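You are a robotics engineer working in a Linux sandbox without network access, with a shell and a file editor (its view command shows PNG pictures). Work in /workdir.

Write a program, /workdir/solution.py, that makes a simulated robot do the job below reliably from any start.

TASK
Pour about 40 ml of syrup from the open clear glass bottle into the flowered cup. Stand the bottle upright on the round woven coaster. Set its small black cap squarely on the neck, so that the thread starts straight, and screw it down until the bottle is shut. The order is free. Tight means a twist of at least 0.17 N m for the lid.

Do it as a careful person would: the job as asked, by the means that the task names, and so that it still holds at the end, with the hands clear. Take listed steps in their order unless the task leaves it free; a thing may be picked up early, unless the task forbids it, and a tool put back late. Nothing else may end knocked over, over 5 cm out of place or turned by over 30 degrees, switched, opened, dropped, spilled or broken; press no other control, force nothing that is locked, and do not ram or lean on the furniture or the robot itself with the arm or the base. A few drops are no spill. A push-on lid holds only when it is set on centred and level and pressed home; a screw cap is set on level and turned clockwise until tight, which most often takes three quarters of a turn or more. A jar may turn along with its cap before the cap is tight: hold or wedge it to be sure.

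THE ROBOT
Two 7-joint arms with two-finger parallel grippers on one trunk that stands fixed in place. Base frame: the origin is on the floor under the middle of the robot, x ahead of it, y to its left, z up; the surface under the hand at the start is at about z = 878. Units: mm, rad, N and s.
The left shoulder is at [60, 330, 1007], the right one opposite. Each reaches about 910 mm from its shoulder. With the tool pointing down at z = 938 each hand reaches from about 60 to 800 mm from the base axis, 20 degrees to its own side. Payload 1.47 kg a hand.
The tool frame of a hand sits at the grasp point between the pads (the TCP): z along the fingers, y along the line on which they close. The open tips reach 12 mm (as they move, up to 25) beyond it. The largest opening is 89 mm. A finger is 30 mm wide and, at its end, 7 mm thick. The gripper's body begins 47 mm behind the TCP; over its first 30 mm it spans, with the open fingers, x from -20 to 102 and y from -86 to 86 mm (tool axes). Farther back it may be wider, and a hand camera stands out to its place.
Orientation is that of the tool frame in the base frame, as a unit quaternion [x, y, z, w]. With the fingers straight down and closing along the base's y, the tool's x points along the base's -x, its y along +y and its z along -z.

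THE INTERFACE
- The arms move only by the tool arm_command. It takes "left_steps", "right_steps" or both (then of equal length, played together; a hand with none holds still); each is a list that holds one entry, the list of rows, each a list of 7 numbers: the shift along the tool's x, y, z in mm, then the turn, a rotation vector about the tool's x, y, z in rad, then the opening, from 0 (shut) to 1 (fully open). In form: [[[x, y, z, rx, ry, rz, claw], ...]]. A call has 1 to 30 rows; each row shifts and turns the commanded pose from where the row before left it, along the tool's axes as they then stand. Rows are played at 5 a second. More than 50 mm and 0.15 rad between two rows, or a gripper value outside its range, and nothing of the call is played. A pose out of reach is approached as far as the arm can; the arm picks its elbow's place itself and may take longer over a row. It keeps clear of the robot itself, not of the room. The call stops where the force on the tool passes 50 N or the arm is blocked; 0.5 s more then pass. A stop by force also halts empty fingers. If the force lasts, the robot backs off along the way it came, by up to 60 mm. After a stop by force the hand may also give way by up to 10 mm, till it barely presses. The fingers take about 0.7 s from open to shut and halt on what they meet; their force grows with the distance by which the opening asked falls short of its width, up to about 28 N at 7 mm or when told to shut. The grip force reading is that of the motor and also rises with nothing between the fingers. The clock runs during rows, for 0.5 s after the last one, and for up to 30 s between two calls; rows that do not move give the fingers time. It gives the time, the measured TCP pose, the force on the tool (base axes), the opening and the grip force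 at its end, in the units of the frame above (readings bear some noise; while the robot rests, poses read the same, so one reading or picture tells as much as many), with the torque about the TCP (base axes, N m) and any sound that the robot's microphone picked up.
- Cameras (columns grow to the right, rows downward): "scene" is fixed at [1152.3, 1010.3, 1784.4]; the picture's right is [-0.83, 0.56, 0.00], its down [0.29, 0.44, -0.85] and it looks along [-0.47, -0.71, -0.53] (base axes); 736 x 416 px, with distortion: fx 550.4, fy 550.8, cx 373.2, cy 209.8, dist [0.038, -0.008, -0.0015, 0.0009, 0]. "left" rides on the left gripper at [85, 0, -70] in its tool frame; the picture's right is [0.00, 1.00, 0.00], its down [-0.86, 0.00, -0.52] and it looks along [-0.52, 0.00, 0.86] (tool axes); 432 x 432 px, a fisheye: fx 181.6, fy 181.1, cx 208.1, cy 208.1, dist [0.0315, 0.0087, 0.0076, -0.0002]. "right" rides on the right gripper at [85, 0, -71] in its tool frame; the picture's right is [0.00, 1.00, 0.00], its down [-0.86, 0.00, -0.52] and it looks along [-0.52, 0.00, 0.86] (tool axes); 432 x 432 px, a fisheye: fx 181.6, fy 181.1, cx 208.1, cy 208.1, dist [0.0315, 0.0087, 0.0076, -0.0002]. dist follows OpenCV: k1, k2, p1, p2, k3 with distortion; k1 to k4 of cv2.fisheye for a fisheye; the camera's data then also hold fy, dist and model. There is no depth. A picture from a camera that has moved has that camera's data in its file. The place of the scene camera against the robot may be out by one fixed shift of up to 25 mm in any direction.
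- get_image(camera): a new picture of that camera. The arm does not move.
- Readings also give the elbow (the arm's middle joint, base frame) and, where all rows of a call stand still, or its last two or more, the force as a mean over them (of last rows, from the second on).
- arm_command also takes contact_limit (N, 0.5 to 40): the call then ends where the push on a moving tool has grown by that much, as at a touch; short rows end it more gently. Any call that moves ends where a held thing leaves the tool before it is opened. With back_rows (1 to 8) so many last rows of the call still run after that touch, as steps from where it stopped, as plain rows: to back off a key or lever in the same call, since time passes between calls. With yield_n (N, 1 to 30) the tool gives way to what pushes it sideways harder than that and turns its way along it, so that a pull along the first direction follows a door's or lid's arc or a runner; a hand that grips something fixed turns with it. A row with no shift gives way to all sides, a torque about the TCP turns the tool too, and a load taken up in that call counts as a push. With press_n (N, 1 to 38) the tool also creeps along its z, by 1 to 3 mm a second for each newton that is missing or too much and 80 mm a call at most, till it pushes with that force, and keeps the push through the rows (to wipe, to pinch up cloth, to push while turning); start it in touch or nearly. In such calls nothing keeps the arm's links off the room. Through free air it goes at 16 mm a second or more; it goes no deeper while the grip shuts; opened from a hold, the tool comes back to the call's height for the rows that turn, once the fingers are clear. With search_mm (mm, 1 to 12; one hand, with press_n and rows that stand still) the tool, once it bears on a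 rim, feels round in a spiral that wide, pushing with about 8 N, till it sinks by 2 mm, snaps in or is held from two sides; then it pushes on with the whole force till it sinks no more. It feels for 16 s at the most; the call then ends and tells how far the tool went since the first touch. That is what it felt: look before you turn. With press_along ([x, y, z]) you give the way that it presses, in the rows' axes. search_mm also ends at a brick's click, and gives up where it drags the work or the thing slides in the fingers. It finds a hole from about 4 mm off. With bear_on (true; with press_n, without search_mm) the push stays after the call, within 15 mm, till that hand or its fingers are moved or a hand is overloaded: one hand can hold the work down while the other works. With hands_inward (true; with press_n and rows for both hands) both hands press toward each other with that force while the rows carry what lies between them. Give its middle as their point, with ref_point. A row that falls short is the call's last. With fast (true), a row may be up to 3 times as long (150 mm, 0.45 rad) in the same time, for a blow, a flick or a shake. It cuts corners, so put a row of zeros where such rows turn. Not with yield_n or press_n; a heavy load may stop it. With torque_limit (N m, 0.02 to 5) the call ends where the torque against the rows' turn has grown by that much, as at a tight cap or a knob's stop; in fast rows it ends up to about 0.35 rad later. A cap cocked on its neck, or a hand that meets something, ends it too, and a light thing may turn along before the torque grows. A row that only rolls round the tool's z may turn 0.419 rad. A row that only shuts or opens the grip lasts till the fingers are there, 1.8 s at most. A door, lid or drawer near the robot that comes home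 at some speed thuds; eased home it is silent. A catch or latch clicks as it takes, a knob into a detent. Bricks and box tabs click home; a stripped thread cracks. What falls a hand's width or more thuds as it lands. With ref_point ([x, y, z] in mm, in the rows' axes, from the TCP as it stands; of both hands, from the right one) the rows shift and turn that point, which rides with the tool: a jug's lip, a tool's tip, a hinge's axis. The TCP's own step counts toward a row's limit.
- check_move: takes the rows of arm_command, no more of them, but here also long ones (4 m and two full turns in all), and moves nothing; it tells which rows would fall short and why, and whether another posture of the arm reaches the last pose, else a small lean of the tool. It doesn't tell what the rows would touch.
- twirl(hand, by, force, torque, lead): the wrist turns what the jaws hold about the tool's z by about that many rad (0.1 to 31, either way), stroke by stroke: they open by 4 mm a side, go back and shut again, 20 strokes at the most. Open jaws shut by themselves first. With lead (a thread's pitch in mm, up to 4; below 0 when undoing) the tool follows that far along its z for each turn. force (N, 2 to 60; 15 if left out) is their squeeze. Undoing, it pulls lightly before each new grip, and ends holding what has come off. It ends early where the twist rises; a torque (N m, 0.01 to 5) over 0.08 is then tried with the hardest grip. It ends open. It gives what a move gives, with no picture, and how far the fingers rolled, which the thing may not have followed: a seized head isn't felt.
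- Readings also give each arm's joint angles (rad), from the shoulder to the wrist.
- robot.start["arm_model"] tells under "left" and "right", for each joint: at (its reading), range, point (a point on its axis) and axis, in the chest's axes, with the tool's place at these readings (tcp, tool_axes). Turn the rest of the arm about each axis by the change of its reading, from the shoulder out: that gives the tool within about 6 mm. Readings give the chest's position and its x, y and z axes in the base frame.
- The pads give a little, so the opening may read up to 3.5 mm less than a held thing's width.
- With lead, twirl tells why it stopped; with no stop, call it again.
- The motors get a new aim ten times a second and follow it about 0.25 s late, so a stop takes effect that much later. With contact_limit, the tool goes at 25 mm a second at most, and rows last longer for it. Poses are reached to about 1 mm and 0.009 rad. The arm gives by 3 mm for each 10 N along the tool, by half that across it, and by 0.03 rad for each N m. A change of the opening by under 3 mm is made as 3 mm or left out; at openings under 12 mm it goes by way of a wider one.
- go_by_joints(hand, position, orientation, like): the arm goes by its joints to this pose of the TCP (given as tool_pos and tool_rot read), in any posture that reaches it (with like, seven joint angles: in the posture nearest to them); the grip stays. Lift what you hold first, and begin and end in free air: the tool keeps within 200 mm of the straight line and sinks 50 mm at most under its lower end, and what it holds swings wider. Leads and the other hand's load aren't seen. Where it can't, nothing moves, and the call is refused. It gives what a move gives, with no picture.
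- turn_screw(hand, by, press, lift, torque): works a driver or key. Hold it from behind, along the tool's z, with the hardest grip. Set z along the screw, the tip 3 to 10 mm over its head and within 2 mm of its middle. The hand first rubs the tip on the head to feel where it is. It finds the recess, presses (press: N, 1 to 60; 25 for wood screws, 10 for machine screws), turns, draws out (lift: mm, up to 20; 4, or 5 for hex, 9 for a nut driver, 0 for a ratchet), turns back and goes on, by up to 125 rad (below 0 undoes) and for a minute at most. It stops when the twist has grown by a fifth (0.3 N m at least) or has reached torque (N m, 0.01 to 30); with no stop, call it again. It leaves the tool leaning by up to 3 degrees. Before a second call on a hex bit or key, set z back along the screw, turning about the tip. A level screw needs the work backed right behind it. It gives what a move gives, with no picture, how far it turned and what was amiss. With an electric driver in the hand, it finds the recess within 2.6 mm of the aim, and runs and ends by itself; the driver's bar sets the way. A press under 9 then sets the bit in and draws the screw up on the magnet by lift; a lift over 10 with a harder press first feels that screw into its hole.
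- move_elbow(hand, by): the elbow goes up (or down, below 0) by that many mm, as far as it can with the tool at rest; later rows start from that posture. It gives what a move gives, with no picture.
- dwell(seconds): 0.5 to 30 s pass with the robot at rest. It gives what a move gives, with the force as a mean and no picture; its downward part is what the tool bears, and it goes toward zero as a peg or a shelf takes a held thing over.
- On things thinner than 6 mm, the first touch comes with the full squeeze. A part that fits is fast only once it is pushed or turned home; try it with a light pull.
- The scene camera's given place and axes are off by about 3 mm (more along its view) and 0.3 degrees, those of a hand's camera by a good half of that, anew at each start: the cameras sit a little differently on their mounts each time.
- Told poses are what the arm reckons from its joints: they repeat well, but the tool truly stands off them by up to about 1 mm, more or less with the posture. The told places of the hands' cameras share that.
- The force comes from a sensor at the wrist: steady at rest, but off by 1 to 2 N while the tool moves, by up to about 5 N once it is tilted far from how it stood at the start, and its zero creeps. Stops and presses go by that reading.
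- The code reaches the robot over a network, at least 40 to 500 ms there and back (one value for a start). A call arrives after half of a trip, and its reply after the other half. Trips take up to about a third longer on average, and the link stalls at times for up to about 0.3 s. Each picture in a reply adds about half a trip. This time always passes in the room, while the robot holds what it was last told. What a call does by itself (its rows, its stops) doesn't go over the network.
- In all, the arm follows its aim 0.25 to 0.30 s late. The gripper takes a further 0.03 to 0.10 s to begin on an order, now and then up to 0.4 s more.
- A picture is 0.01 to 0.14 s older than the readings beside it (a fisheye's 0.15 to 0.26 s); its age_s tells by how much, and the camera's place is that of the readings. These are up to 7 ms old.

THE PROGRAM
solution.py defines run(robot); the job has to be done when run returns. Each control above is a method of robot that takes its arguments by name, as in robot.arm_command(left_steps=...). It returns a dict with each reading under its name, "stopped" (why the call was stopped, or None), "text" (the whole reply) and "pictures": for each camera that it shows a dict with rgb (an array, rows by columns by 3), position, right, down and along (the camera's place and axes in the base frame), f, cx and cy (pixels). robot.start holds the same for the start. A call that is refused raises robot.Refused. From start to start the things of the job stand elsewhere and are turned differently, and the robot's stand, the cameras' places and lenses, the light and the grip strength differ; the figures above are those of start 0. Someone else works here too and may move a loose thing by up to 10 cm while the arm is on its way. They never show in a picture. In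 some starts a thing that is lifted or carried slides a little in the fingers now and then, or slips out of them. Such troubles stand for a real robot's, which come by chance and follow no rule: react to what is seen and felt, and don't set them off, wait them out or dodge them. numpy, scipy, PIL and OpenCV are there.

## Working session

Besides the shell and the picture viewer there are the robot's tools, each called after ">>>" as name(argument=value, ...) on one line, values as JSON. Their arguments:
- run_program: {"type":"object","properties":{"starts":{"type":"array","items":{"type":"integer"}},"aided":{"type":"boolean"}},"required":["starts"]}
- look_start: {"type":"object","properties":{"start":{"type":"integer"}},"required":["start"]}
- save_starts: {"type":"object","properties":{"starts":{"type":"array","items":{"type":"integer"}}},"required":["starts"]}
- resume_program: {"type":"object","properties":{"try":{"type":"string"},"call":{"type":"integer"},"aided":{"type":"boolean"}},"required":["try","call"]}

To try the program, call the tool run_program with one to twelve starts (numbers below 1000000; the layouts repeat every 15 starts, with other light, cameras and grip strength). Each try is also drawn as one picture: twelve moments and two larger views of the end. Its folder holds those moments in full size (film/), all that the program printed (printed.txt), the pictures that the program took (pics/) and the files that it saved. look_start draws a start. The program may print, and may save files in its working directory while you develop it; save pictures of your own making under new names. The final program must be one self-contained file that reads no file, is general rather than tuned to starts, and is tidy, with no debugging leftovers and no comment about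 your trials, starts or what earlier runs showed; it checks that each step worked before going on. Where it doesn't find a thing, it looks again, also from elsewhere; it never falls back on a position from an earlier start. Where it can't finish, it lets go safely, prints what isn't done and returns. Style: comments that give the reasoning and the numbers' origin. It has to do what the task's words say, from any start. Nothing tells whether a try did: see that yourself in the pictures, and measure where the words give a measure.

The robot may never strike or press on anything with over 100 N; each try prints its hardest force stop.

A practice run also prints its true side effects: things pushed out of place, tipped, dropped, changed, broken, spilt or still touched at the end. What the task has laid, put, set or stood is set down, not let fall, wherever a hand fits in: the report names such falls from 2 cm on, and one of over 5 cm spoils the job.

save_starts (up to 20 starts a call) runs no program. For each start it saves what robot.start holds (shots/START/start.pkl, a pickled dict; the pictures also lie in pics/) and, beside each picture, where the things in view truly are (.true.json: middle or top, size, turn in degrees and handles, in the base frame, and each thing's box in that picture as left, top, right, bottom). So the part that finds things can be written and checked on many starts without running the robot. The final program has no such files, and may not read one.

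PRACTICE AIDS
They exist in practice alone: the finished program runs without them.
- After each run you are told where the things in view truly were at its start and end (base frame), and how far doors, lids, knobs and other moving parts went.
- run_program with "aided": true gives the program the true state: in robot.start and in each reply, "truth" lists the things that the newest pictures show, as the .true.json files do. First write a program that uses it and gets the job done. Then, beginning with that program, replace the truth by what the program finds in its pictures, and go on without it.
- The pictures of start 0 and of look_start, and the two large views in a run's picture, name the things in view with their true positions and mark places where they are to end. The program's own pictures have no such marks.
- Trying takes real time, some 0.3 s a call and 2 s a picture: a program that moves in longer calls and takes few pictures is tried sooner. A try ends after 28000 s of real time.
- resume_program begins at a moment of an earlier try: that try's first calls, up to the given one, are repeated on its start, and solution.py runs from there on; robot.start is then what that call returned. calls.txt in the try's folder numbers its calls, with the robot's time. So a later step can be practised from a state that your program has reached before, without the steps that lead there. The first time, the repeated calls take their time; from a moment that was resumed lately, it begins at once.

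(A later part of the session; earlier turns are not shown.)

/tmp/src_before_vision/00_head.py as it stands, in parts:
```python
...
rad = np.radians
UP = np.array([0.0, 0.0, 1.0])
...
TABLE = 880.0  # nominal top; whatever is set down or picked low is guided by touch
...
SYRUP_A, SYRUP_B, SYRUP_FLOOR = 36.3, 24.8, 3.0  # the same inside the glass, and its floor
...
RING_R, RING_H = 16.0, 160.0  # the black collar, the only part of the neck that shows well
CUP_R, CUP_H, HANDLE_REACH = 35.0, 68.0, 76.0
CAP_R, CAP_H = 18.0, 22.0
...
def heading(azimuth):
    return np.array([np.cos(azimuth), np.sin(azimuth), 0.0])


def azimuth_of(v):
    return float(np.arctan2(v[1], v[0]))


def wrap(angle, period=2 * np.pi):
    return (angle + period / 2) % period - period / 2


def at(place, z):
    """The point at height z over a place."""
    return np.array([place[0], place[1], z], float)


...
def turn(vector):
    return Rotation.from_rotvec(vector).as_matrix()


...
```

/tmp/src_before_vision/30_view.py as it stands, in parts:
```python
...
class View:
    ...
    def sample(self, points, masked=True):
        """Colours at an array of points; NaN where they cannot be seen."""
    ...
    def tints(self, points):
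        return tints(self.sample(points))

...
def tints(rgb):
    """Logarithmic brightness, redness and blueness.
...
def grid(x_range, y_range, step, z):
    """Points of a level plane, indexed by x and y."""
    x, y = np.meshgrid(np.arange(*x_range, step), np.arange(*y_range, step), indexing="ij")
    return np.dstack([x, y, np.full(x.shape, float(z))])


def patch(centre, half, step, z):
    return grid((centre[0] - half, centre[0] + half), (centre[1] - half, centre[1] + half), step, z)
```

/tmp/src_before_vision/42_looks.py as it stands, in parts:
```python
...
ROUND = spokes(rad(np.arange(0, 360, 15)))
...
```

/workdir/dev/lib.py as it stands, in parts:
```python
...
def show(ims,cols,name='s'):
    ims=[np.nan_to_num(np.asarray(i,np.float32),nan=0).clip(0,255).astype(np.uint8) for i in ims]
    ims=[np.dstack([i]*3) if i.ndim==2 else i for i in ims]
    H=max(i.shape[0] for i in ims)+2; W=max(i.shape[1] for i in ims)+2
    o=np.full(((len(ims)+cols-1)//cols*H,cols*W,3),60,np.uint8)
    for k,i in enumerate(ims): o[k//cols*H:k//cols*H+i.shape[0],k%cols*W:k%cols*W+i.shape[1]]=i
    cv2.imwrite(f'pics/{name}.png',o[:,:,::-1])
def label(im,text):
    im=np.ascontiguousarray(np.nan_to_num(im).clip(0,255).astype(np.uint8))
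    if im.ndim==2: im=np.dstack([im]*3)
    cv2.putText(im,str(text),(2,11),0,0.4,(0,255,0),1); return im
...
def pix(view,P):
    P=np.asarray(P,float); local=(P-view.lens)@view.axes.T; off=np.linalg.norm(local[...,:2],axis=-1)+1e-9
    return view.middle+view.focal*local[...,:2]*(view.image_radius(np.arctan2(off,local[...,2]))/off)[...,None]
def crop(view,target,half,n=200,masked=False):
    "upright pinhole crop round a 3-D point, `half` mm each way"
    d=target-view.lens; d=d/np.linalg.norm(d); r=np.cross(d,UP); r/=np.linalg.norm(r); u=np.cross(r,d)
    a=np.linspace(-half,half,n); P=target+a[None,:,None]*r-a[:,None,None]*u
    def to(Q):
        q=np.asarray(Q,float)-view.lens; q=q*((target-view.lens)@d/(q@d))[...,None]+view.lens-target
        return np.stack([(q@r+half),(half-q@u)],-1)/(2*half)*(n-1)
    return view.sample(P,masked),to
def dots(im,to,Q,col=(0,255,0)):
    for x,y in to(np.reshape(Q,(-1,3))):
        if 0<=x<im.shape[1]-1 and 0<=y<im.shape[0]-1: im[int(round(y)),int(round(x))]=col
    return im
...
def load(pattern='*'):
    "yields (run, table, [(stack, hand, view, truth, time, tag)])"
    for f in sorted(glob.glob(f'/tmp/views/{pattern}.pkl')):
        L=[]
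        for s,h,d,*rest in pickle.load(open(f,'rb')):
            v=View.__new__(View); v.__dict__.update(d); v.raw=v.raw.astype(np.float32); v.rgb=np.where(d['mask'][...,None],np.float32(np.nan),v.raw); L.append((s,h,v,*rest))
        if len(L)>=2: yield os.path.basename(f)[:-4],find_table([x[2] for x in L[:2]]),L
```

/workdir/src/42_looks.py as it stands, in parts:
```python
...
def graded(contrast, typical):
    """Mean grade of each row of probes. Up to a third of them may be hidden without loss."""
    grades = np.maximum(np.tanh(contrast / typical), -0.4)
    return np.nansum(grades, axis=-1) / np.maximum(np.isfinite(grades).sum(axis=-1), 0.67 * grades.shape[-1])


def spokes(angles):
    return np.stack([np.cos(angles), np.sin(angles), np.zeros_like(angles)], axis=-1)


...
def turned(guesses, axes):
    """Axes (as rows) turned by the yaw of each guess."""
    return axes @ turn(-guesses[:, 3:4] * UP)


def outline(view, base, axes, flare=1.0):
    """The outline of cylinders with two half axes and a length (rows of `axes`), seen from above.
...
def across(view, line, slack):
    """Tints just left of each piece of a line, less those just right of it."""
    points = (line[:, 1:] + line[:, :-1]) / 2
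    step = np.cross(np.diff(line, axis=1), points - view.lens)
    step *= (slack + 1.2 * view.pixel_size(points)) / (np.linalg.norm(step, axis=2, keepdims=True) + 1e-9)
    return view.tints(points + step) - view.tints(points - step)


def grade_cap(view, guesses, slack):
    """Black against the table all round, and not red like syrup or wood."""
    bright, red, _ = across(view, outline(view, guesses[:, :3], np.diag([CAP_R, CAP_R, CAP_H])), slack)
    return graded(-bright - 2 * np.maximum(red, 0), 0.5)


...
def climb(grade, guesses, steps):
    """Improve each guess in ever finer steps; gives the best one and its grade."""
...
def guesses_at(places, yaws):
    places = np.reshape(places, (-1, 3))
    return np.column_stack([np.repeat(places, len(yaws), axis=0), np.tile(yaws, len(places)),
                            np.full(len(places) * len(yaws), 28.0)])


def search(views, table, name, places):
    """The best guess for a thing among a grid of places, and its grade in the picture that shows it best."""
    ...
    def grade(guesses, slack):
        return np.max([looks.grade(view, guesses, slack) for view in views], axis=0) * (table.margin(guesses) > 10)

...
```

```bash
cd /workdir && cat > dev/v3.py <<'E'
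"v3.py NAME: features of true and false matches in all views -> /tmp/feat_NAME.pkl"
exec(open('/workdir/dev/lib.py').read())
name=sys.argv[1]; F={'cup':cup_features,'bottle':bottle_features}[name]; looks=LOOKS[name]; out=[]
class Off:
    def __init__(s,t,p): s.t,s.p=t,p
    def margin(s,g): return np.where(np.hypot(*(g[...,:2]-s.p[:2]).T)>45,s.t.margin(g),-1)
for run,table,L in load('0[12][018]_*'):
    for k,(s,h,v,T,tt,tag) in enumerate(L):
        if 'lift' in s.split('>')[-1] or k>2 and 'close_in' in s and k%3: continue
        t=at(T[name]['centre'],TABLE)
        if np.isfinite(v.sample(t[None]+[[0,0,10],[0,0,50],[30,0,30],[-30,0,30],[0,30,30],[0,-30,30]])).all() and np.linalg.norm(v.lens-t)<760 and not(name=='bottle' and tag[1]):
            g=np.array([[*t,rad(T[name]['yaw']),28]]); g,sc=climb(lambda G,sl: looks.grade(v,G,sl),g,looks.steps)
            out.append((run,k,s,h,1,g,t,v.lens,F(v,g[None],0)[:,0],rad(T[name]['yaw'])))
        if k<8 or k%3==0:
            P=grid((table.near,table.near+760),(table.right,table.left),7 if name=='cup' else 10,TABLE)
            g,sc=search([v],Off(table,t),name,P)
            out.append((run,k,s,h,0,g,t,v.lens,F(v,g[None],0)[:,0],0))
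pickle.dump(out,open(f'/tmp/feat_{name}.pkl','wb'))
E
time (python3 dev/v3.py bottle & python3 dev/v3.py cup; wait)
cat > dev/v4.py <<'E'
exec(open('/workdir/dev/lib.py').read())
name=sys.argv[1]; D=pickle.load(open(f'/tmp/feat_{name}.pkl','rb'))
X=np.array([d[8] for d in D]); y=np.array([d[4] for d in D]); dist=np.array([np.linalg.norm(d[7]-d[5][:3]) for d in D])
for lab,m in (('true near',(y==1)&(dist<400)),('true far',(y==1)&(dist>=400)),('false',y==0)):
    print(lab,m.sum()); print(np.percentile(X[m],[2,10,50,90,98],axis=0))
from scipy.optimize import minimize
f=lambda w: np.logaddexp(0,-(2*y-1)*(np.minimum(X,1)@w[1:]+w[0])).sum()+0.05*(w[1:]**2).sum()
w=minimize(f,np.zeros(X.shape[1]+1)).x; print(w/w[1:].sum(),w[1:].sum())
sc=np.minimum(X,1)@w[1:]/w[1:].sum()
for lab,m in (('true near',(y==1)&(dist<400)),('true far',(y==1)&(dist>=400)),('false',y==0)): print(lab,np.percentile(sc[m],[0,2,10,50,90,98,100]))
E={}
for d in D:
    if d[4]:
        u=heading(azimuth_of(d[6]-d[7])); e=d[5][:3]-d[6]; E.setdefault((d[2][-42:],d[3]),[]).append((e@u,np.cross(u,e)[2],np.degrees(wrap(d[5][3]-d[9])),np.linalg.norm(d[7]-d[6])))
for k,v in E.items(): v=np.array(v); print(k,len(v),'mean',v.mean(0),'sd',v.std(0),'max',np.abs(v).max(0))
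E
python3 dev/v4.py cup; python3 dev/v4.py bottle
```

```text
true near 177
[[ 0.18 -0.4   0.03 -0.31  0.21 -0.01 -0.34  0.01]
 [ 0.49 -0.31  0.32 -0.03  0.38  0.15  0.24  0.13]
 [ 0.9   0.04  1.11  0.91  0.55  0.75  0.92  0.74]
 [ 0.97  0.72  1.27  0.98  0.87  0.88  0.99  0.87]
 [ 0.98  0.87  1.31  1.    0.94  0.91  1.    0.91]]
true far 94
[[ 0.31 -0.4   0.07 -0.24  0.09  0.23 -0.01  0.16]
 [ 0.5  -0.4   0.56 -0.04  0.28  0.42  0.24  0.4 ]
 [ 0.88 -0.03  1.04  0.55  0.63  0.83  0.82  0.73]
 [ 0.97  0.72  1.3   0.98  0.89  0.91  0.96  0.87]
 [ 0.98  0.82  1.37  0.99  0.94  0.95  0.99  0.9 ]]
false 231
[[ 0.34 -0.33  0.   -0.4  -0.22 -0.12  0.11 -0.4 ]
 [ 0.51 -0.04  0.   -0.36 -0.14 -0.02  0.6  -0.34]
 [ 0.8   0.36  0.2  -0.18  0.03  0.15  0.94  0.21]
 [ 0.96  0.72  1.05  0.2   0.22  0.38  0.99  0.85]
 [ 0.98  0.94  1.5   0.72  0.42  0.52  1.    0.97]]
[-0.29  0.03  0.25  0.01  0.13  0.42  0.15 -0.04  0.06] 25.328929982498153
true near [0.18 0.24 0.38 0.49 0.6  0.62 0.62]
true far [0.23 0.3  0.38 0.49 0.58 0.62 0.66]
false [-0.06 -0.01  0.03  0.12  0.22  0.29  0.35]
('survey', 'left') 17 mean [ -1.51  -2.46   0.   470.4 ] sd [ 2.97  1.46  0.   51.71] max [  8.02   4.94   0.   585.27]
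('survey', 'right') 18 mean [ -2.03  -1.32   0.   597.47] sd [ 2.92  2.55  0.   76.51] max [  6.34   6.05   0.   715.6 ]
('pour>look>observe', 'right') 38 mean [ -1.85  -1.31   0.   365.34] sd [2.51 2.06 0.   9.2 ] max [  5.67   4.46   0.   380.9 ]
('le>take_bottle>inspect_bottle>look>observe', 'right') 31 mean [ -0.16  -1.81   0.   493.95] sd [ 4.05  2.57  0.   88.58] max [ 11.32   7.1    0.   642.14]
('_bottle>take_bottle>grasp>close_in>observe', 'left') 2 mean [ 14.52  -6.66   0.   322.42] sd [3.53 1.07 0.   0.85] max [ 18.05   7.72   0.   323.27]
('pour>pulse>observe', 'right') 60 mean [ -0.62  -1.5    0.   358.01] sd [2.78 2.2  0.   3.34] max [  5.66   4.22   0.   366.52]
('pour>pulse', 'right') 6 mean [ -1.13  -2.21   0.   365.37] sd [0.08 0.32 0.   0.01] max [  1.19   2.68   0.   365.38]
('cap>look>observe', 'right') 7 mean [  0.43  -2.18   0.   376.55] sd [ 3.12  1.79  0.   87.69] max [  7.35   4.69   0.   574.02]
('cap>pick_cap>look>observe', 'right') 7 mean [  0.56  -1.38   0.   404.3 ] sd [ 2.71  1.51  0.   97.39] max [  5.02   2.62   0.   579.47]
('cap>pick_cap>observe', 'right') 5 mean [  1.44   0.04   0.   316.2 ] sd [  2.63   1.53   0.   129.84] max [  4.6    2.85   0.   490.13]
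('cap>pick_cap', 'right') 5 mean [  2.77  -0.49   0.   306.64] sd [  4.15   1.58   0.   134.6 ] max [  9.07   2.62   0.   486.4 ]
('cap>seat_cap', 'right') 12 mean [ -0.5   -1.61   0.   501.24] sd [ 2.39  2.22  0.   75.82] max [  5.19   6.27   0.   643.26]
('cap>look>survey', 'right') 1 mean [ -0.68  -3.02   0.   477.11] sd [0. 0. 0. 0.] max [  0.68   3.02   0.   477.11]
('pour>regrip>close_in>observe', 'left') 20 mean [  9.98  -0.77   0.   247.94] sd [7.74 3.52 0.   0.89] max [ 17.68   7.38   0.   249.59]
('cap>regrip>close_in>observe', 'left') 1 mean [ 31.39  -6.24   0.   383.31] sd [0. 0. 0. 0.] max [ 31.39   6.24   0.   383.31]
('stand_on_coaster>look>observe', 'right') 7 mean [  4.48  -2.79   0.   487.54] sd [ 5.42  4.    0.   68.31] max [  9.37  10.27   0.   621.03]
('stand_on_coaster>observe', 'left') 2 mean [ 18.55  -8.1    0.   414.97] sd [  5.45   0.04   0.   129.33] max [ 23.99   8.14   0.   544.3 ]
('le>take_bottle>inspect_bottle>look>observe', 'left') 25 mean [ -0.14  -0.47   0.   343.3 ] sd [ 1.48  2.11  0.   33.28] max [  3.96   3.57   0.   400.69]
('_bottle>take_bottle>grasp>close_in>observe', 'right') 6 mean [  9.19   1.44   0.   386.53] sd [  6.3    2.08   0.   112.13] max [ 22.09   4.36   0.   565.63]
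('pour>pulse>lift>regrip>close_in>observe', 'left') 1 mean [ 17.28   3.37   0.   246.34] sd [0. 0. 0. 0.] max [ 17.28   3.37   0.   246.34]
true near 198
[[ 0.06 -0.02 -0.11  0.11 -0.25]
 [ 0.22  0.02  0.02  0.26 -0.16]
 [ 0.61  0.43  0.31  0.45  0.  ]
 [ 0.77  0.71  0.59  0.69  0.69]
 [ 0.82  0.84  0.73  0.79  0.88]]
true far 52
[[-0.09  0.02  0.18  0.21 -0.24]
 [ 0.51  0.14  0.28  0.31 -0.18]
 [ 0.81  0.54  0.58  0.54  0.  ]
 [ 0.9   0.86  0.8   0.81  0.46]
 [ 0.92  0.88  0.86  0.91  0.61]]
false 231
[[ 0.13  0.04  0.    0.02 -0.2 ]
 [ 0.31  0.13  0.17  0.07 -0.14]
 [ 0.72  0.34  0.48  0.23 -0.03]
 [ 0.9   0.6   0.73  0.62  0.  ]
 [ 0.95  0.85  0.85  0.71  0.  ]]
[-0.21  0.04  0.14 -0.12  0.5   0.45] 8.519255410333413
true near [-0.06  0.01  0.1   0.29  0.61  0.71  0.78]
true far [0.12 0.12 0.17 0.33 0.49 0.6  0.7 ]
false [-0.05 -0.03  0.02  0.11  0.31  0.4   0.47]
('survey', 'left') 18 mean [  0.14  -2.36  -0.54 627.46] sd [ 4.39  2.06  5.83 61.53] max [  9.25   6.46  17.19 748.49]
('survey', 'right') 18 mean [ -1.12  -0.42   3.76 544.46] sd [ 2.89  2.46 12.07 87.47] max [  5.68   5.13  41.9  709.59]
('pour>look>observe', 'right') 28 mean [ -1.14  -1.03  -6.83 371.  ] sd [ 4.37  2.87 21.29 75.43] max [ 17.63   9.99  66.61 551.08]
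('le>take_bottle>inspect_bottle>look>observe', 'right') 48 mean [ -0.37  -1.12   0.18 353.3 ] sd [2.66 1.6  4.15 3.9 ] max [ 13.89   3.47  10.74 358.98]
('_bottle>take_bottle>grasp>close_in>observe', 'left') 9 mean [  0.16  -1.94  -2.27 212.54] sd [ 1.97  2.29  6.   42.17] max [  3.66   6.89  16.11 331.81]
('cap>pick_cap>look>observe', 'right') 13 mean [ -1.44  -0.23  -1.9  278.17] sd [ 2.88  3.15 11.32 29.85] max [  8.26   7.99  34.38 327.3 ]
('cap>seat_cap', 'right') 13 mean [ -2.14  -0.42  -1.57 314.76] sd [2.75 1.11 3.59 8.96] max [  5.85   2.     8.59 322.12]
('cap>look>survey', 'right') 1 mean [ -2.75  -3.46   0.   423.26] sd [0. 0. 0. 0.] max [  2.75   3.46   0.   423.26]
('cap>look>observe', 'right') 14 mean [ -0.36  -0.2   -0.54 360.35] sd [ 2.54  2.01  3.42 86.15] max [  6.42   5.39   6.45 493.61]
('stand_on_coaster>observe', 'left') 16 mean [  9.72  -0.77  -0.47 216.92] sd [4.06 2.41 8.06 1.32] max [ 14.93   4.68  22.56 219.72]
('pour>regrip>close_in>observe', 'left') 20 mean [ -0.14  -0.49   1.4  198.28] sd [1.97 0.8  4.33 0.75] max [  4.     2.11  13.97 199.83]
('cap>regrip>close_in>observe', 'left') 4 mean [ -0.2   -0.75   3.22 197.85] sd [2.41 1.79 5.74 0.48] max [  3.8    3.25  12.89 198.47]
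('cap>pick_cap>observe', 'right') 1 mean [ -0.2   -2.36  -1.07 290.1 ] sd [0. 0. 0. 0.] max [  0.2    2.36   1.07 290.1 ]
('cap>pick_cap', 'right') 1 mean [  0.45  -2.1   -1.07 281.66] sd [0. 0. 0. 0.] max [  0.45   2.1    1.07 281.66]
('le>take_bottle>inspect_bottle>look>observe', 'left') 31 mean [ -0.65  -0.08  -7.55 355.14] sd [ 3.21  3.19 26.46  3.84] max [  7.18   8.49  71.98 367.09]
('stand_on_coaster>look>observe', 'right') 3 mean [ -1.96   0.12  -0.36 257.32] sd [0.73 1.66 1.01 1.52] max [  2.8    2.22   1.07 258.76]
('_bottle>take_bottle>grasp>close_in>observe', 'right') 10 mean [ -0.06  -0.2   -0.21 197.5 ] sd [2.11 1.81 1.78 0.65] max [  3.99   2.43   4.3  198.75]
('_bottle>carry>lift>regrip>close_in>observe', 'left') 1 mean [ -1.08   0.98  15.04 199.73] sd [0. 0. 0. 0.] max [  1.08   0.98  15.04 199.73]
('pour>pulse>lift>regrip>close_in>observe', 'left') 1 mean [  2.63  -0.64  -1.07 196.17] sd [0. 0. 0. 0.] max [  2.63   0.64   1.07 196.17]
real	3m0.629s
user	3m50.547s
sys	0m6.959s
```

```bash
cd /workdir && cat > dev/v5.py <<'E'
"pixel residuals of cap and coaster fits"
exec(open('/workdir/dev/lib.py').read())
E={}
for run,table,L in load('0[12][018]_*'):
    for k,(s,h,v,T,tt,tag) in enumerate(L):
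      for name,hh in (('cap',11),('coaster',6)):
        t=at(T[name]['centre'],TABLE); looks=LOOKS[name]
        if T[name]['centre'][2]<900 and np.isfinite(v.sample(t+ROUND*50)).all() and np.linalg.norm(v.lens-t)<500 and (v.lens[2]-TABLE)>.6*np.linalg.norm(v.lens-t):
            g,sc=climb(lambda G,sl: looks.grade(v,G,sl),np.array([[*t,0,28]]),looks.steps)
            if sc>.6:
                u=heading(azimuth_of(t-v.lens)); e=g[:3]-t
                E.setdefault((name,h),{}).setdefault(run,[]).append((*(pix(v,g[:3]+hh*UP)-pix(v,t+hh*UP)),e@u,np.cross(u,e)[2],sc))
                if s=='cap>pick_cap>observe' and name=='cap': print(run,e@u,np.cross(u,e)[2],sc)
for k,v in E.items(): m=np.array([np.mean(x,axis=0) for x in v.values()]); print(k,len(m),m.mean(0),m.std(0))
E
python3 dev/v5.py
```

```text
010_start1 -0.7494140061278315 0.5008778767518433 0.7307921727498372
010_start13 -2.231537833721756 0.14226347622778168 0.7818678538004558Traceback (most recent call last):
  File "/workdir/dev/v5.py", line 7, in <module>
    t=at(T[name]['centre'],TABLE); looks=LOOKS[name]
         ~^^^^^^
KeyError: 'cap'
```

```bash
cd /workdir && sed -i "s/        t=at(T\[name\]/        if name not in T: continue\n        t=at(T[name]/" dev/v5.py && python3 dev/v5.py
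```

```text
010_start1 -0.7494140061278315 0.5008778767518433 0.7307921727498372
010_start13 -2.231537833721756 0.14226347622778168 0.7818678538004558
018_start16 -0.01823839208079897 -1.457623875028914 0.7375450770060221
018_start19 -2.1739033351322274 -1.2345623878528686 0.729933230082194
020_start15 1.372539895537712 0.3407847343372743 0.8965899149576823
020_start17 -1.2446961930006584 -2.252938389554776 0.7036389032999675
020_start20 1.4021872367888364 -1.076508686907118 0.8603520075480143
021_start21 -2.014444934620473 -1.7333527065724155 0.8653102238972982
021_start22 -1.4950114613250747 -0.572224370773095 0.9222496032714844
021_start23 -2.5120805803800916 0.8671511734854662 0.7842453002929688
021_start24 1.0790241116618655 0.6310364224451092 0.8376450856526693
021_start25 -2.699786013243835 -0.1538033897316966 0.7928320566813151
021_start26 -2.2535291939024304 -0.7393281897976436 0.8359572092692057
021_start27 -0.7381105490474957 -1.2570572052952897 0.7161206563313802
021_start28 -0.5901914492168486 2.0375657175343616 0.832449467976888
021_start29 -1.1748883113724977 1.0581292245280254 0.8705236434936523
021_start33 1.4927885860520056 1.5071769097729881 0.8677221934000651
('coaster', 'left') 11 [-0.42  0.58  1.18 -0.39  0.77] [1.01 1.29 1.84 2.03 0.06]
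('cap', 'right') 18 [-0.37 -0.66 -1.04 -0.61  0.85] [0.98 0.73 1.3  1.4  0.04]
('coaster', 'right') 18 [-0.24 -0.38 -0.89 -0.16  0.83] [1.37 0.79 2.29 2.   0.07]
('cap', 'left') 10 [-1.13 -0.64 -1.34 -1.9   0.79] [0.85 0.94 2.11 1.44 0.1 ]
```

```bash
cd /workdir && cat > /tmp/a.py <<'E'
exec(open('/workdir/dev/lib.py').read())
ims=[]
for run,table,L in load('0[12][018]_*'):
    if run<'020': continue
    for (s,h,v,T,t,tag) in L:
        if s in('cap>pick_cap','cap>seat_cap'):
            p,R=v.tool_pose
            im,to=crop(v,p+R[:,2]*(12 if s=='cap>pick_cap' else 40),55,280)
            if s=='cap>seat_cap': dots(im,to,at(T['bottle']['centre'],TABLE+RING_H)+RING_R*ROUND)
            c=np.array(T['cap']['centre']); dots(im,to,c+CAP_R*ROUND-11*UP,(255,0,0)); dots(im,to,c+CAP_R*ROUND+11*UP,(255,0,0))
            ims.append(label(255*(im/255)**.7,f'{run[9:]} {np.degrees(np.arcsin(-R[2,2])):.0f}'))
show(ims,6)
E
python3 /tmp/a.py
```

```text
/tmp/a.py:11: RuntimeWarning: invalid value encountered in arcsin
  ims.append(label(255*(im/255)**.7,f'{run[9:]} {np.degrees(np.arcsin(-R[2,2])):.0f}'))
```

View /workdir/pics/s.png

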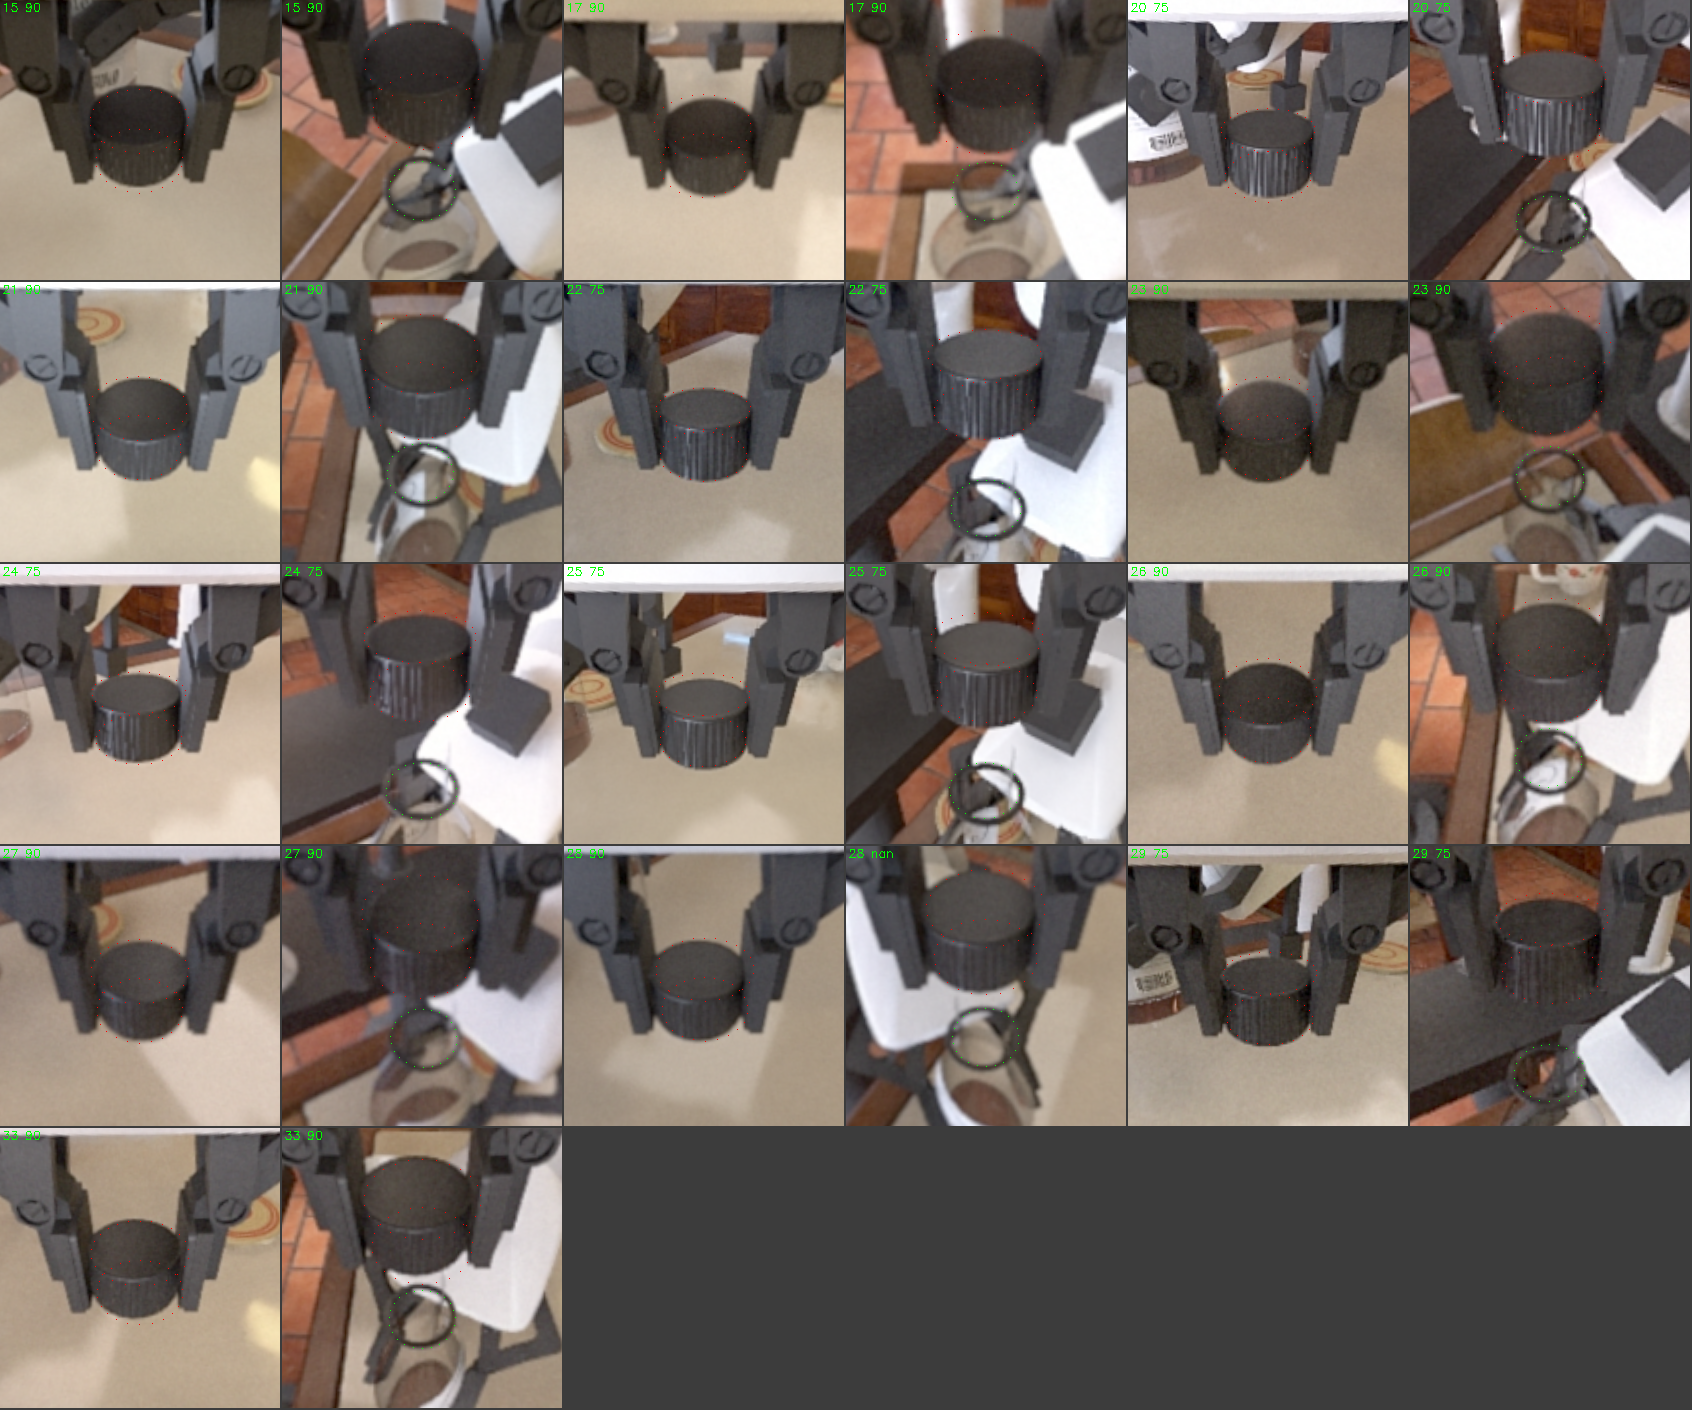

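```bash
cd /workdir && cat > /tmp/a.py <<'E'
exec(open('/workdir/dev/lib.py').read())
def unmask(v): v.rgb=v.raw; return v
def collar(view,G,slack,r=RING_R,h=RING_H,typ=.3,w=2.):
    m=G[:,None,:3]+h*UP; RR=spokes(rad(np.arange(0,360,7.5)))
    ring,a,b=(view.tints(m+(r+more)*RR)[0] for more in (0,-w-slack-1,w+slack+1))
    return graded(np.minimum(a,b)-ring,typ)
def capg(view,G,slack):
    c=across(view,outline(view,G[:,:3],np.diag([CAP_R,CAP_R,CAP_H])),slack)[0]
    return graded(-c[:,1:11],1.0)+graded(-c[:,17:25],1.0)*.5
rows=[]
for run,table,L in load('0[12][018]_*'):
    if run<'020': continue
    d={s:(v,T) for (s,h,v,T,t,tag) in L}
    if 'cap>pick_cap' not in d: continue
    o=[]
    v,T=d['cap>pick_cap>observe']; t=at(T['cap']['centre'],TABLE); az=azimuth_of(v.tool_pose[1][:,1])-np.pi/2; Z=turn(UP*az)
    g,sc=climb(lambda G,sl: grade_cap(v,G,sl),np.array([[*t,0,28]]),(2,2,0,0,0)); o+=[*((g[:3]-t)@Z)[:2]]
    v,T=d['cap>pick_cap']; unmask(v); t=np.array(T['cap']['centre'])-11*UP
    g,sc=climb(lambda G,sl: capg(v,G,sl),np.array([[*t,0,28]]),(2,2,0,0,0)); o+=[*((g[:3]-t)@Z)[:2],sc]
    v,T=d['cap>seat_cap']; unmask(v); t=at(T['bottle']['centre'],TABLE);  az=azimuth_of(v.tool_pose[1][:,1])-np.pi/2; Z=turn(UP*az)
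    P=guesses_at(patch(t,8,.25,TABLE),[0]); S=collar(v,P,0); g=P[S.argmax()]; o+=[*((g[:3]-t)@Z)[:2],S.max(),S[np.hypot(*(P-g)[:,:2].T)>3].max()]
    print(run,np.array(o)); rows.append(o)
r=np.array(rows)
print('collar-pre',(r[:,5:7]-r[:,0:2]).mean(0),(r[:,5:7]-r[:,0:2]).std(0)); print('collar-held',(r[:,5:7]-r[:,2:4]).mean(0),(r[:,5:7]-r[:,2:4]).std(0)); print('collar',r[:,5:7].mean(0),r[:,5:7].std(0))
E
python3 /tmp/a.py
```

```text
020_start15 [1.54 0.4  2.93 0.31 1.19 1.15 0.5  0.7  0.19]
020_start17 [-1.12 -2.13  0.76 -2.75  0.77 -1.   -3.    0.65  0.08]
020_start20 [ 1.39 -1.09  2.36 -0.92  0.58  2.38 -1.38  0.55  0.1 ]
021_start21 [-1.99 -1.88 -0.87 -1.75  1.09 -1.76 -2.75  0.6   0.11]
021_start22 [-1.49 -0.58 -0.33 -0.82  1.02 -0.77  0.16  0.62  0.24]
021_start23 [-2.41  0.92 -1.7   1.18  0.89 -3.04  0.28  0.73  0.12]
021_start24 [ 1.02  0.73  1.33  1.2   0.86  1.15 -0.49  0.69  0.13]
021_start25 [-2.7  -0.17 -1.72 -0.74  0.73 -1.8  -0.12  0.66  0.19]
021_start26 [-2.25 -0.63 -1.38  0.12  0.84 -3.25 -1.26  0.63  0.07]
021_start27 [-0.7  -1.28  1.23 -0.88  0.82 -0.7  -1.28  0.46  0.02]
021_start28 [-0.61  1.94 -0.24  2.59  0.94 -0.8   1.62  0.54  0.12]
021_start29 [-1.18  1.06 -0.96  1.18  0.79  0.96  4.32  0.18  0.14]
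021_start33 [1.51 1.49 2.64 2.24 1.01 1.5  0.25 0.62 0.17]
collar-pre [ 0.23 -0.15] [0.78 1.12]
collar-held [-0.77 -0.32] [1.03 1.3 ]
collar [-0.46 -0.24] [1.7  1.81]
```

```bash
cd /workdir && cat > /tmp/a.py <<'E'
exec(open('/workdir/dev/lib.py').read())
def unmask(v): v.rgb=v.raw; return v
D=[]
for run,table,L in load('0*'):
    for (s,h,v,T,t,tag) in L:
        if s=='cap>seat_cap': D.append((run,unmask(v),T))
RR=spokes(rad(np.arange(0,360,7.5)))
def collar(view,G,r,h,typ,w,mode):
    m=G[:,None,:3]+h*UP
    ring,a,b=(view.tints(m+(r+more)*RR)[0] for more in (0,-w,w))
    return graded(np.minimum(a,b)-ring,typ) if mode==0 else (graded(a-ring,typ)+graded(b-ring,typ))/2
for par in [(16,160,.3,3,0),(16,160,.1,3,0),(16,160,.1,2.2,0),(16,160,.1,3,1),(16,160,.2,2.5,1),(15.5,160,.1,2.5,0),(16.5,160,.1,2.5,0),(16.5,160,.1,3,0),(17,160,.1,3,0)]:
    o=[]
    for run,v,T in D:
        t=at(T['bottle']['centre'],TABLE); P=guesses_at(patch(t,8,.25,TABLE),[0]); S=collar(v,P,*par); g=P[S.argmax()]
        o.append((*(g[:2]-t[:2]),S.max(),S[np.hypot(*(P-g)[:,:2].T)>3].max()))
        if run.endswith('29'): bad=np.array(o[-1])
    o=np.array(o); print(par,bad,'median',np.median(o[:,2:],axis=0),'2nd lowest',np.sort(o[:,2])[1],'sd',o[:,:2].std(0))
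run,v,T=[d for d in D if d[0].endswith('29')][0]
im,to=crop(v,at(T['bottle']['centre'],TABLE+RING_H),30,500); im=255*(im/160)**.8
show([im,dots(im.copy(),to,at(T['bottle']['centre'],TABLE+RING_H)+16*RR)],2)
E
python3 /tmp/a.py
```

```text
(16, 160, 0.3, 3, 0) [-3.   -3.25  0.18  0.14] median [0.6  0.11] 2nd lowest 0.31477121512095135 sd [1.48 1.91]
(16, 160, 0.1, 3, 0) [-3.   -3.    0.29  0.28] median [0.69 0.2 ] 2nd lowest 0.3471161127090454 sd [1.53 2.06]
(16, 160, 0.1, 2.2, 0) [-3.25 -3.5   0.28  0.24] median [0.63 0.09] 2nd lowest 0.344018816947937 sd [1.49 1.92]
(16, 160, 0.1, 3, 1) [3.5  0.25 0.54 0.51] median [0.84 0.51] 2nd lowest 0.5430008669694265 sd [1.6  1.95]
(16, 160, 0.2, 2.5, 1) [2.5  0.25 0.43 0.42] median [0.75 0.37] 2nd lowest 0.4578178723653158 sd [1.49 1.82]
(15.5, 160, 0.1, 2.5, 0) [ 3.25 -0.5   0.27  0.27] median [0.64 0.14] 2nd lowest 0.34842729568481445 sd [1.42 1.76]
(16.5, 160, 0.1, 2.5, 0) [-3.   -3.    0.27  0.21] median [0.6  0.15] 2nd lowest 0.33990955352783203 sd [1.64 1.82]
(16.5, 160, 0.1, 3, 0) [-3.   -3.    0.31  0.23] median [0.62 0.2 ] 2nd lowest 0.38683176040649414 sd [1.57 1.81]
(17, 160, 0.1, 3, 0) [-2.   -2.5   0.23  0.16] median [0.49 0.2 ] 2nd lowest 0.3182752728462219 sd [1.6  1.66]
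```

View /workdir/pics/s.png

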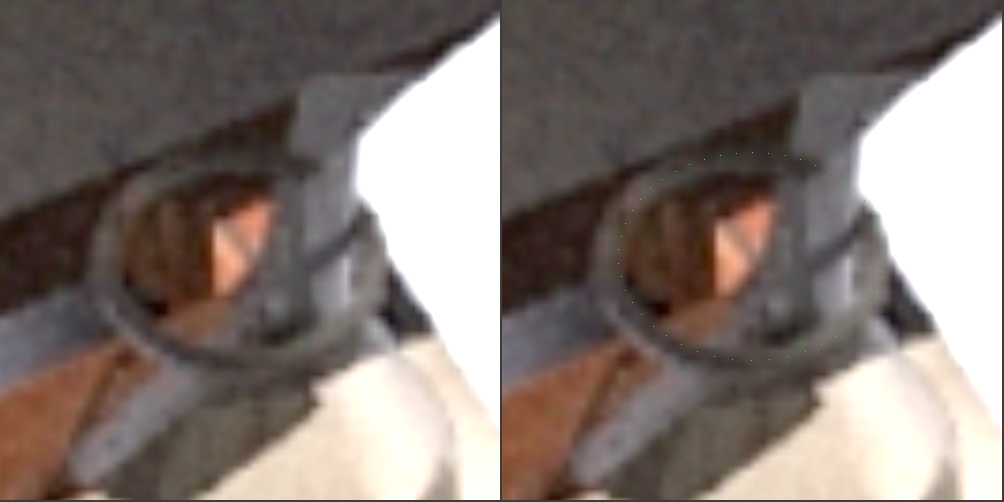

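```bash
cd /workdir && cat > /tmp/a.py <<'E'
exec(open('/workdir/dev/lib.py').read())
def unmask(v): v.rgb=v.raw; return v
D=[]
for run,table,L in load('0*'):
    for (s,h,v,T,t,tag) in L:
        if s=='cap>seat_cap': D.append((run,unmask(v),T))
RR=spokes(rad(np.arange(0,360,7.5)))
def collar(view,G,r,h,typ,w,mode):
    m=G[:,None,:3]+h*UP
    ring,a,b=(view.tints(m+(r+more)*RR) for more in (0,-w,w))
    med=np.median(ring,axis=2,keepdims=True)
    dr,da,db=(np.linalg.norm(x-med,axis=0) for x in (ring,a,b))
    return graded(np.minimum(da,db)-dr,typ) if mode==0 else (graded(da-dr,typ)+graded(db-dr,typ))/2
ref=None
for par in [(16,160,.3,3,0),(16,160,.2,3,0),(16,160,.2,2.2,0),(16,160,.3,3,1),(16,160,.3,2.2,1),(15.5,160,.2,2.5,0),(16.5,160,.2,2.5,0)]:
    o=[]
    for run,v,T in D:
        t=at(T['bottle']['centre'],TABLE); P=guesses_at(patch(t,8,.25,TABLE),[0]); S=collar(v,P,*par); g=P[S.argmax()]
        Z=turn(UP*(azimuth_of(v.tool_pose[1][:,1])-np.pi/2))
        o.append((*((g[:3]-t)@Z)[:2],S.max(),S[np.hypot(*(P-g)[:,:2].T)>3].max()))
        if run.endswith('29'): bad=np.array(o[-1])
    o=np.array(o); print(par,bad,'median',np.median(o[:,2:],axis=0),'2nd lowest',np.sort(o[:,2])[1],'sd',o[:,:2].std(0),'mean',o[:,:2].mean(0))
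    if par[2:]==(.3,2.2,1): print(np.column_stack([[int(d[0][9:]) for d in D],o]))
E
python3 /tmp/a.py
```

```text
(16, 160, 0.3, 3, 0) [-2.25  1.88  0.36  0.18] median [0.59 0.16] 2nd lowest 0.28189659118652344 sd [1.53 1.39] mean [-0.8  -0.71]
(16, 160, 0.2, 3, 0) [-2.25  1.88  0.43  0.25] median [0.65 0.22] 2nd lowest 0.3364369074503581 sd [1.62 1.44] mean [-0.73 -0.67]
(16, 160, 0.2, 2.2, 0) [-1.9   1.78  0.35  0.2 ] median [0.58 0.16] 2nd lowest 0.3091254234313965 sd [1.47 1.39] mean [-0.71 -0.62]
(16, 160, 0.3, 3, 1) [-2.25  1.88  0.53  0.41] median [0.69 0.36] 2nd lowest 0.4902022282282511 sd [1.52 1.48] mean [-0.71 -0.5 ]
(16, 160, 0.3, 2.2, 1) [-1.9   1.78  0.44  0.36] median [0.63 0.34] 2nd lowest 0.4278674225012461 sd [1.59 1.49] mean [-0.64 -0.51]
[[ 6.    1.02 -2.99  0.66  0.37]
 [ 6.    0.78 -3.99  0.57  0.38]
 [ 1.   -1.5   0.74  0.43  0.33]
 [ 1.   -1.25 -0.26  0.47  0.3 ]
 [13.   -1.92 -0.34  0.64  0.29]
 [13.   -2.32  0.47  0.44  0.26]
 [16.   -0.33 -1.92  0.41  0.37]
 [19.   -2.63 -0.95  0.82  0.31]
 [15.    1.02  0.28  0.67  0.34]
 [17.   -0.25 -3.    0.49  0.26]
 [20.    2.2  -0.7   0.53  0.34]
 [21.   -0.5  -1.25  0.67  0.38]
 [22.   -1.18 -1.05  0.77  0.29]
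 [23.   -2.82  0.4   0.64  0.33]
 [24.    0.65  0.38  0.63  0.4 ]
 [25.   -2.05 -0.55  0.76  0.43]
 [26.   -2.   -0.26  0.79  0.35]
 [27.   -1.08 -0.63  0.46  0.22]
 [28.   -0.67  1.83  0.63  0.35]
 [29.   -1.9   1.78  0.44  0.36]
 [33.    3.25  1.26  0.62  0.35]]
(15.5, 160, 0.2, 2.5, 0) [-1.72  2.47  0.32  0.2 ] median [0.52 0.2 ] 2nd lowest 0.2639799515406291 sd [1.73 1.52] mean [-0.69 -0.47]
(16.5, 160, 0.2, 2.5, 0) [-2.    1.44  0.42  0.14] median [0.56 0.19] 2nd lowest 0.3255246877670288 sd [1.6  1.54] mean [-0.52 -0.54]
```

```bash
cd /workdir && cat > dev/v6.py <<'E'
"weak true and strong false matches"
exec(open('/workdir/dev/lib.py').read())
name=sys.argv[1]; D=pickle.load(open(f'/tmp/feat_{name}.pkl','rb')); V={run:L for run,table,L in load('0[12][018]_*')}
rows=[]
for d in D:
    v=V[d[0]][d[1]][2]
    if d[4] and name=='bottle' and h_if(d): continue
    rows.append((float(LOOKS[name].grade(v,d[5][None],0)[0]),d,v)) if True else 0
E
cat > dev/v6.py <<'E'
"weak true and strong false matches"
exec(open('/workdir/dev/lib.py').read())
name=sys.argv[1]; D=pickle.load(open(f'/tmp/feat_{name}.pkl','rb')); V={run:L for run,table,L in load('0[12][018]_*')}
rows=[(float(LOOKS[name].grade(V[d[0]][d[1]][2],d[5][None],0)[0]),d,V[d[0]][d[1]][2]) for d in D if not(name=='bottle' and d[4] and d[2].startswith(('cap>pick','cap>seat','cap>look','stand','pour>look')))]
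rows.sort(key=lambda r:r[0]); ims=[]
for sc,d,v in [r for r in rows if r[1][4]][:20]+[r for r in rows if not r[1][4]][::-1][:20]:
    g=d[5]; im,to=crop(v,g[:3]+UP*(80 if name=='bottle' else 40),115 if name=='bottle' else 80,170,True)
    if name=='bottle':
        ax=turned(g[None],np.diag([SYRUP_A,SYRUP_B,g[4]])); dots(im,to,outline(v,g[None,:3]+3*UP,ax)); dots(im,to,g[:3]+turned(g[None],LABEL),(0,0,255)); dots(im,to,g[:3]+160*UP+16*ROUND[::2])
    else: dots(im,to,outline(v,g[None,:3],np.diag([28,28,CUP_H]),35/28))
    ims.append(label(im,f'{d[0][9:]}.{d[1]} {"T" if d[4] else "F"} {sc:.2f}'))
show(ims,10,name)
E
python3 dev/v6.py bottle & python3 dev/v6.py cup; wait
```

```text
bash:  5159 Killed                     python3 dev/v6.py cup
```

View /workdir/pics/bottle.png

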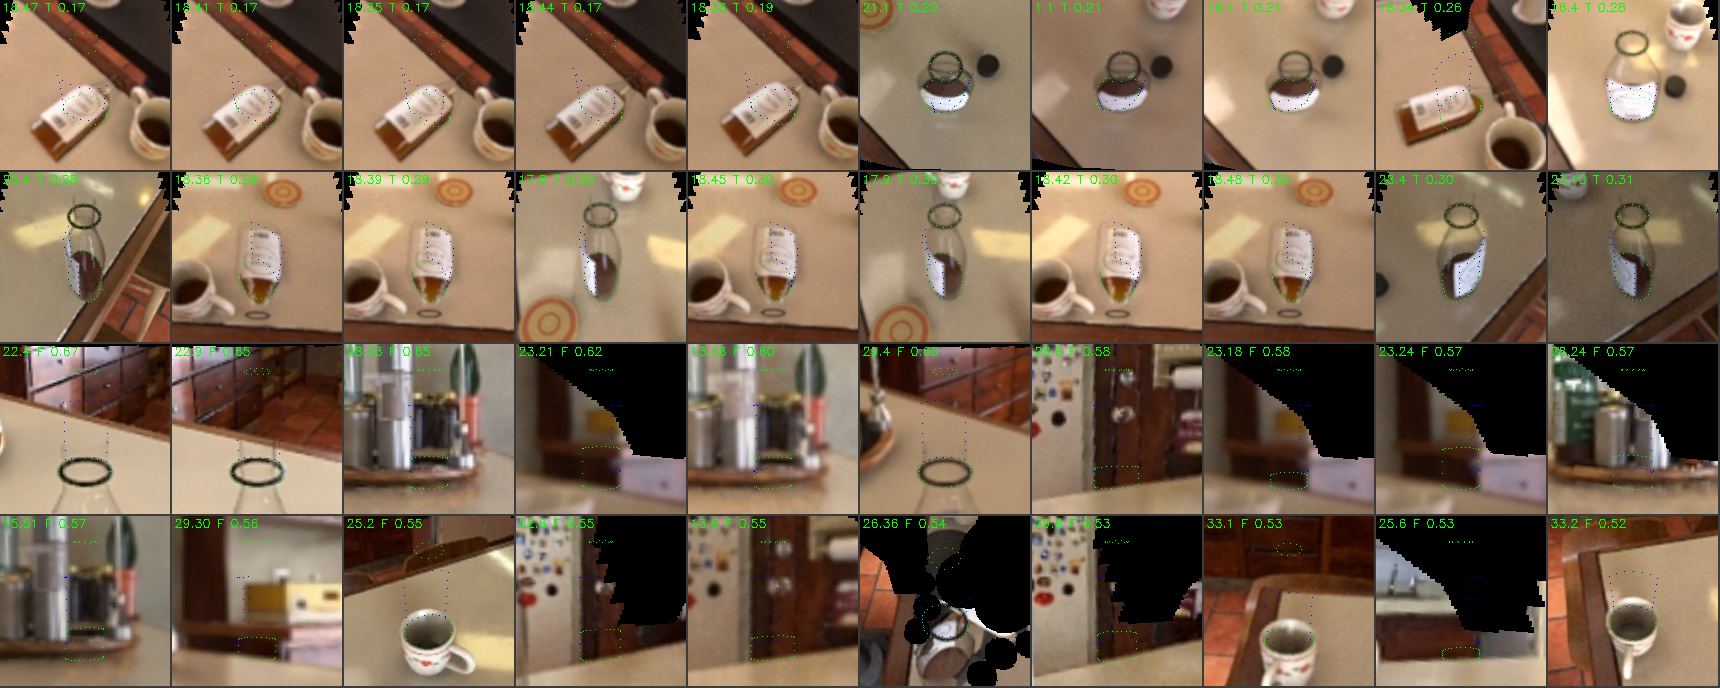

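View /workdir/pics/cup.png

```text
The path /workdir/pics/cup.png does not exist. Please provide a valid path.
```

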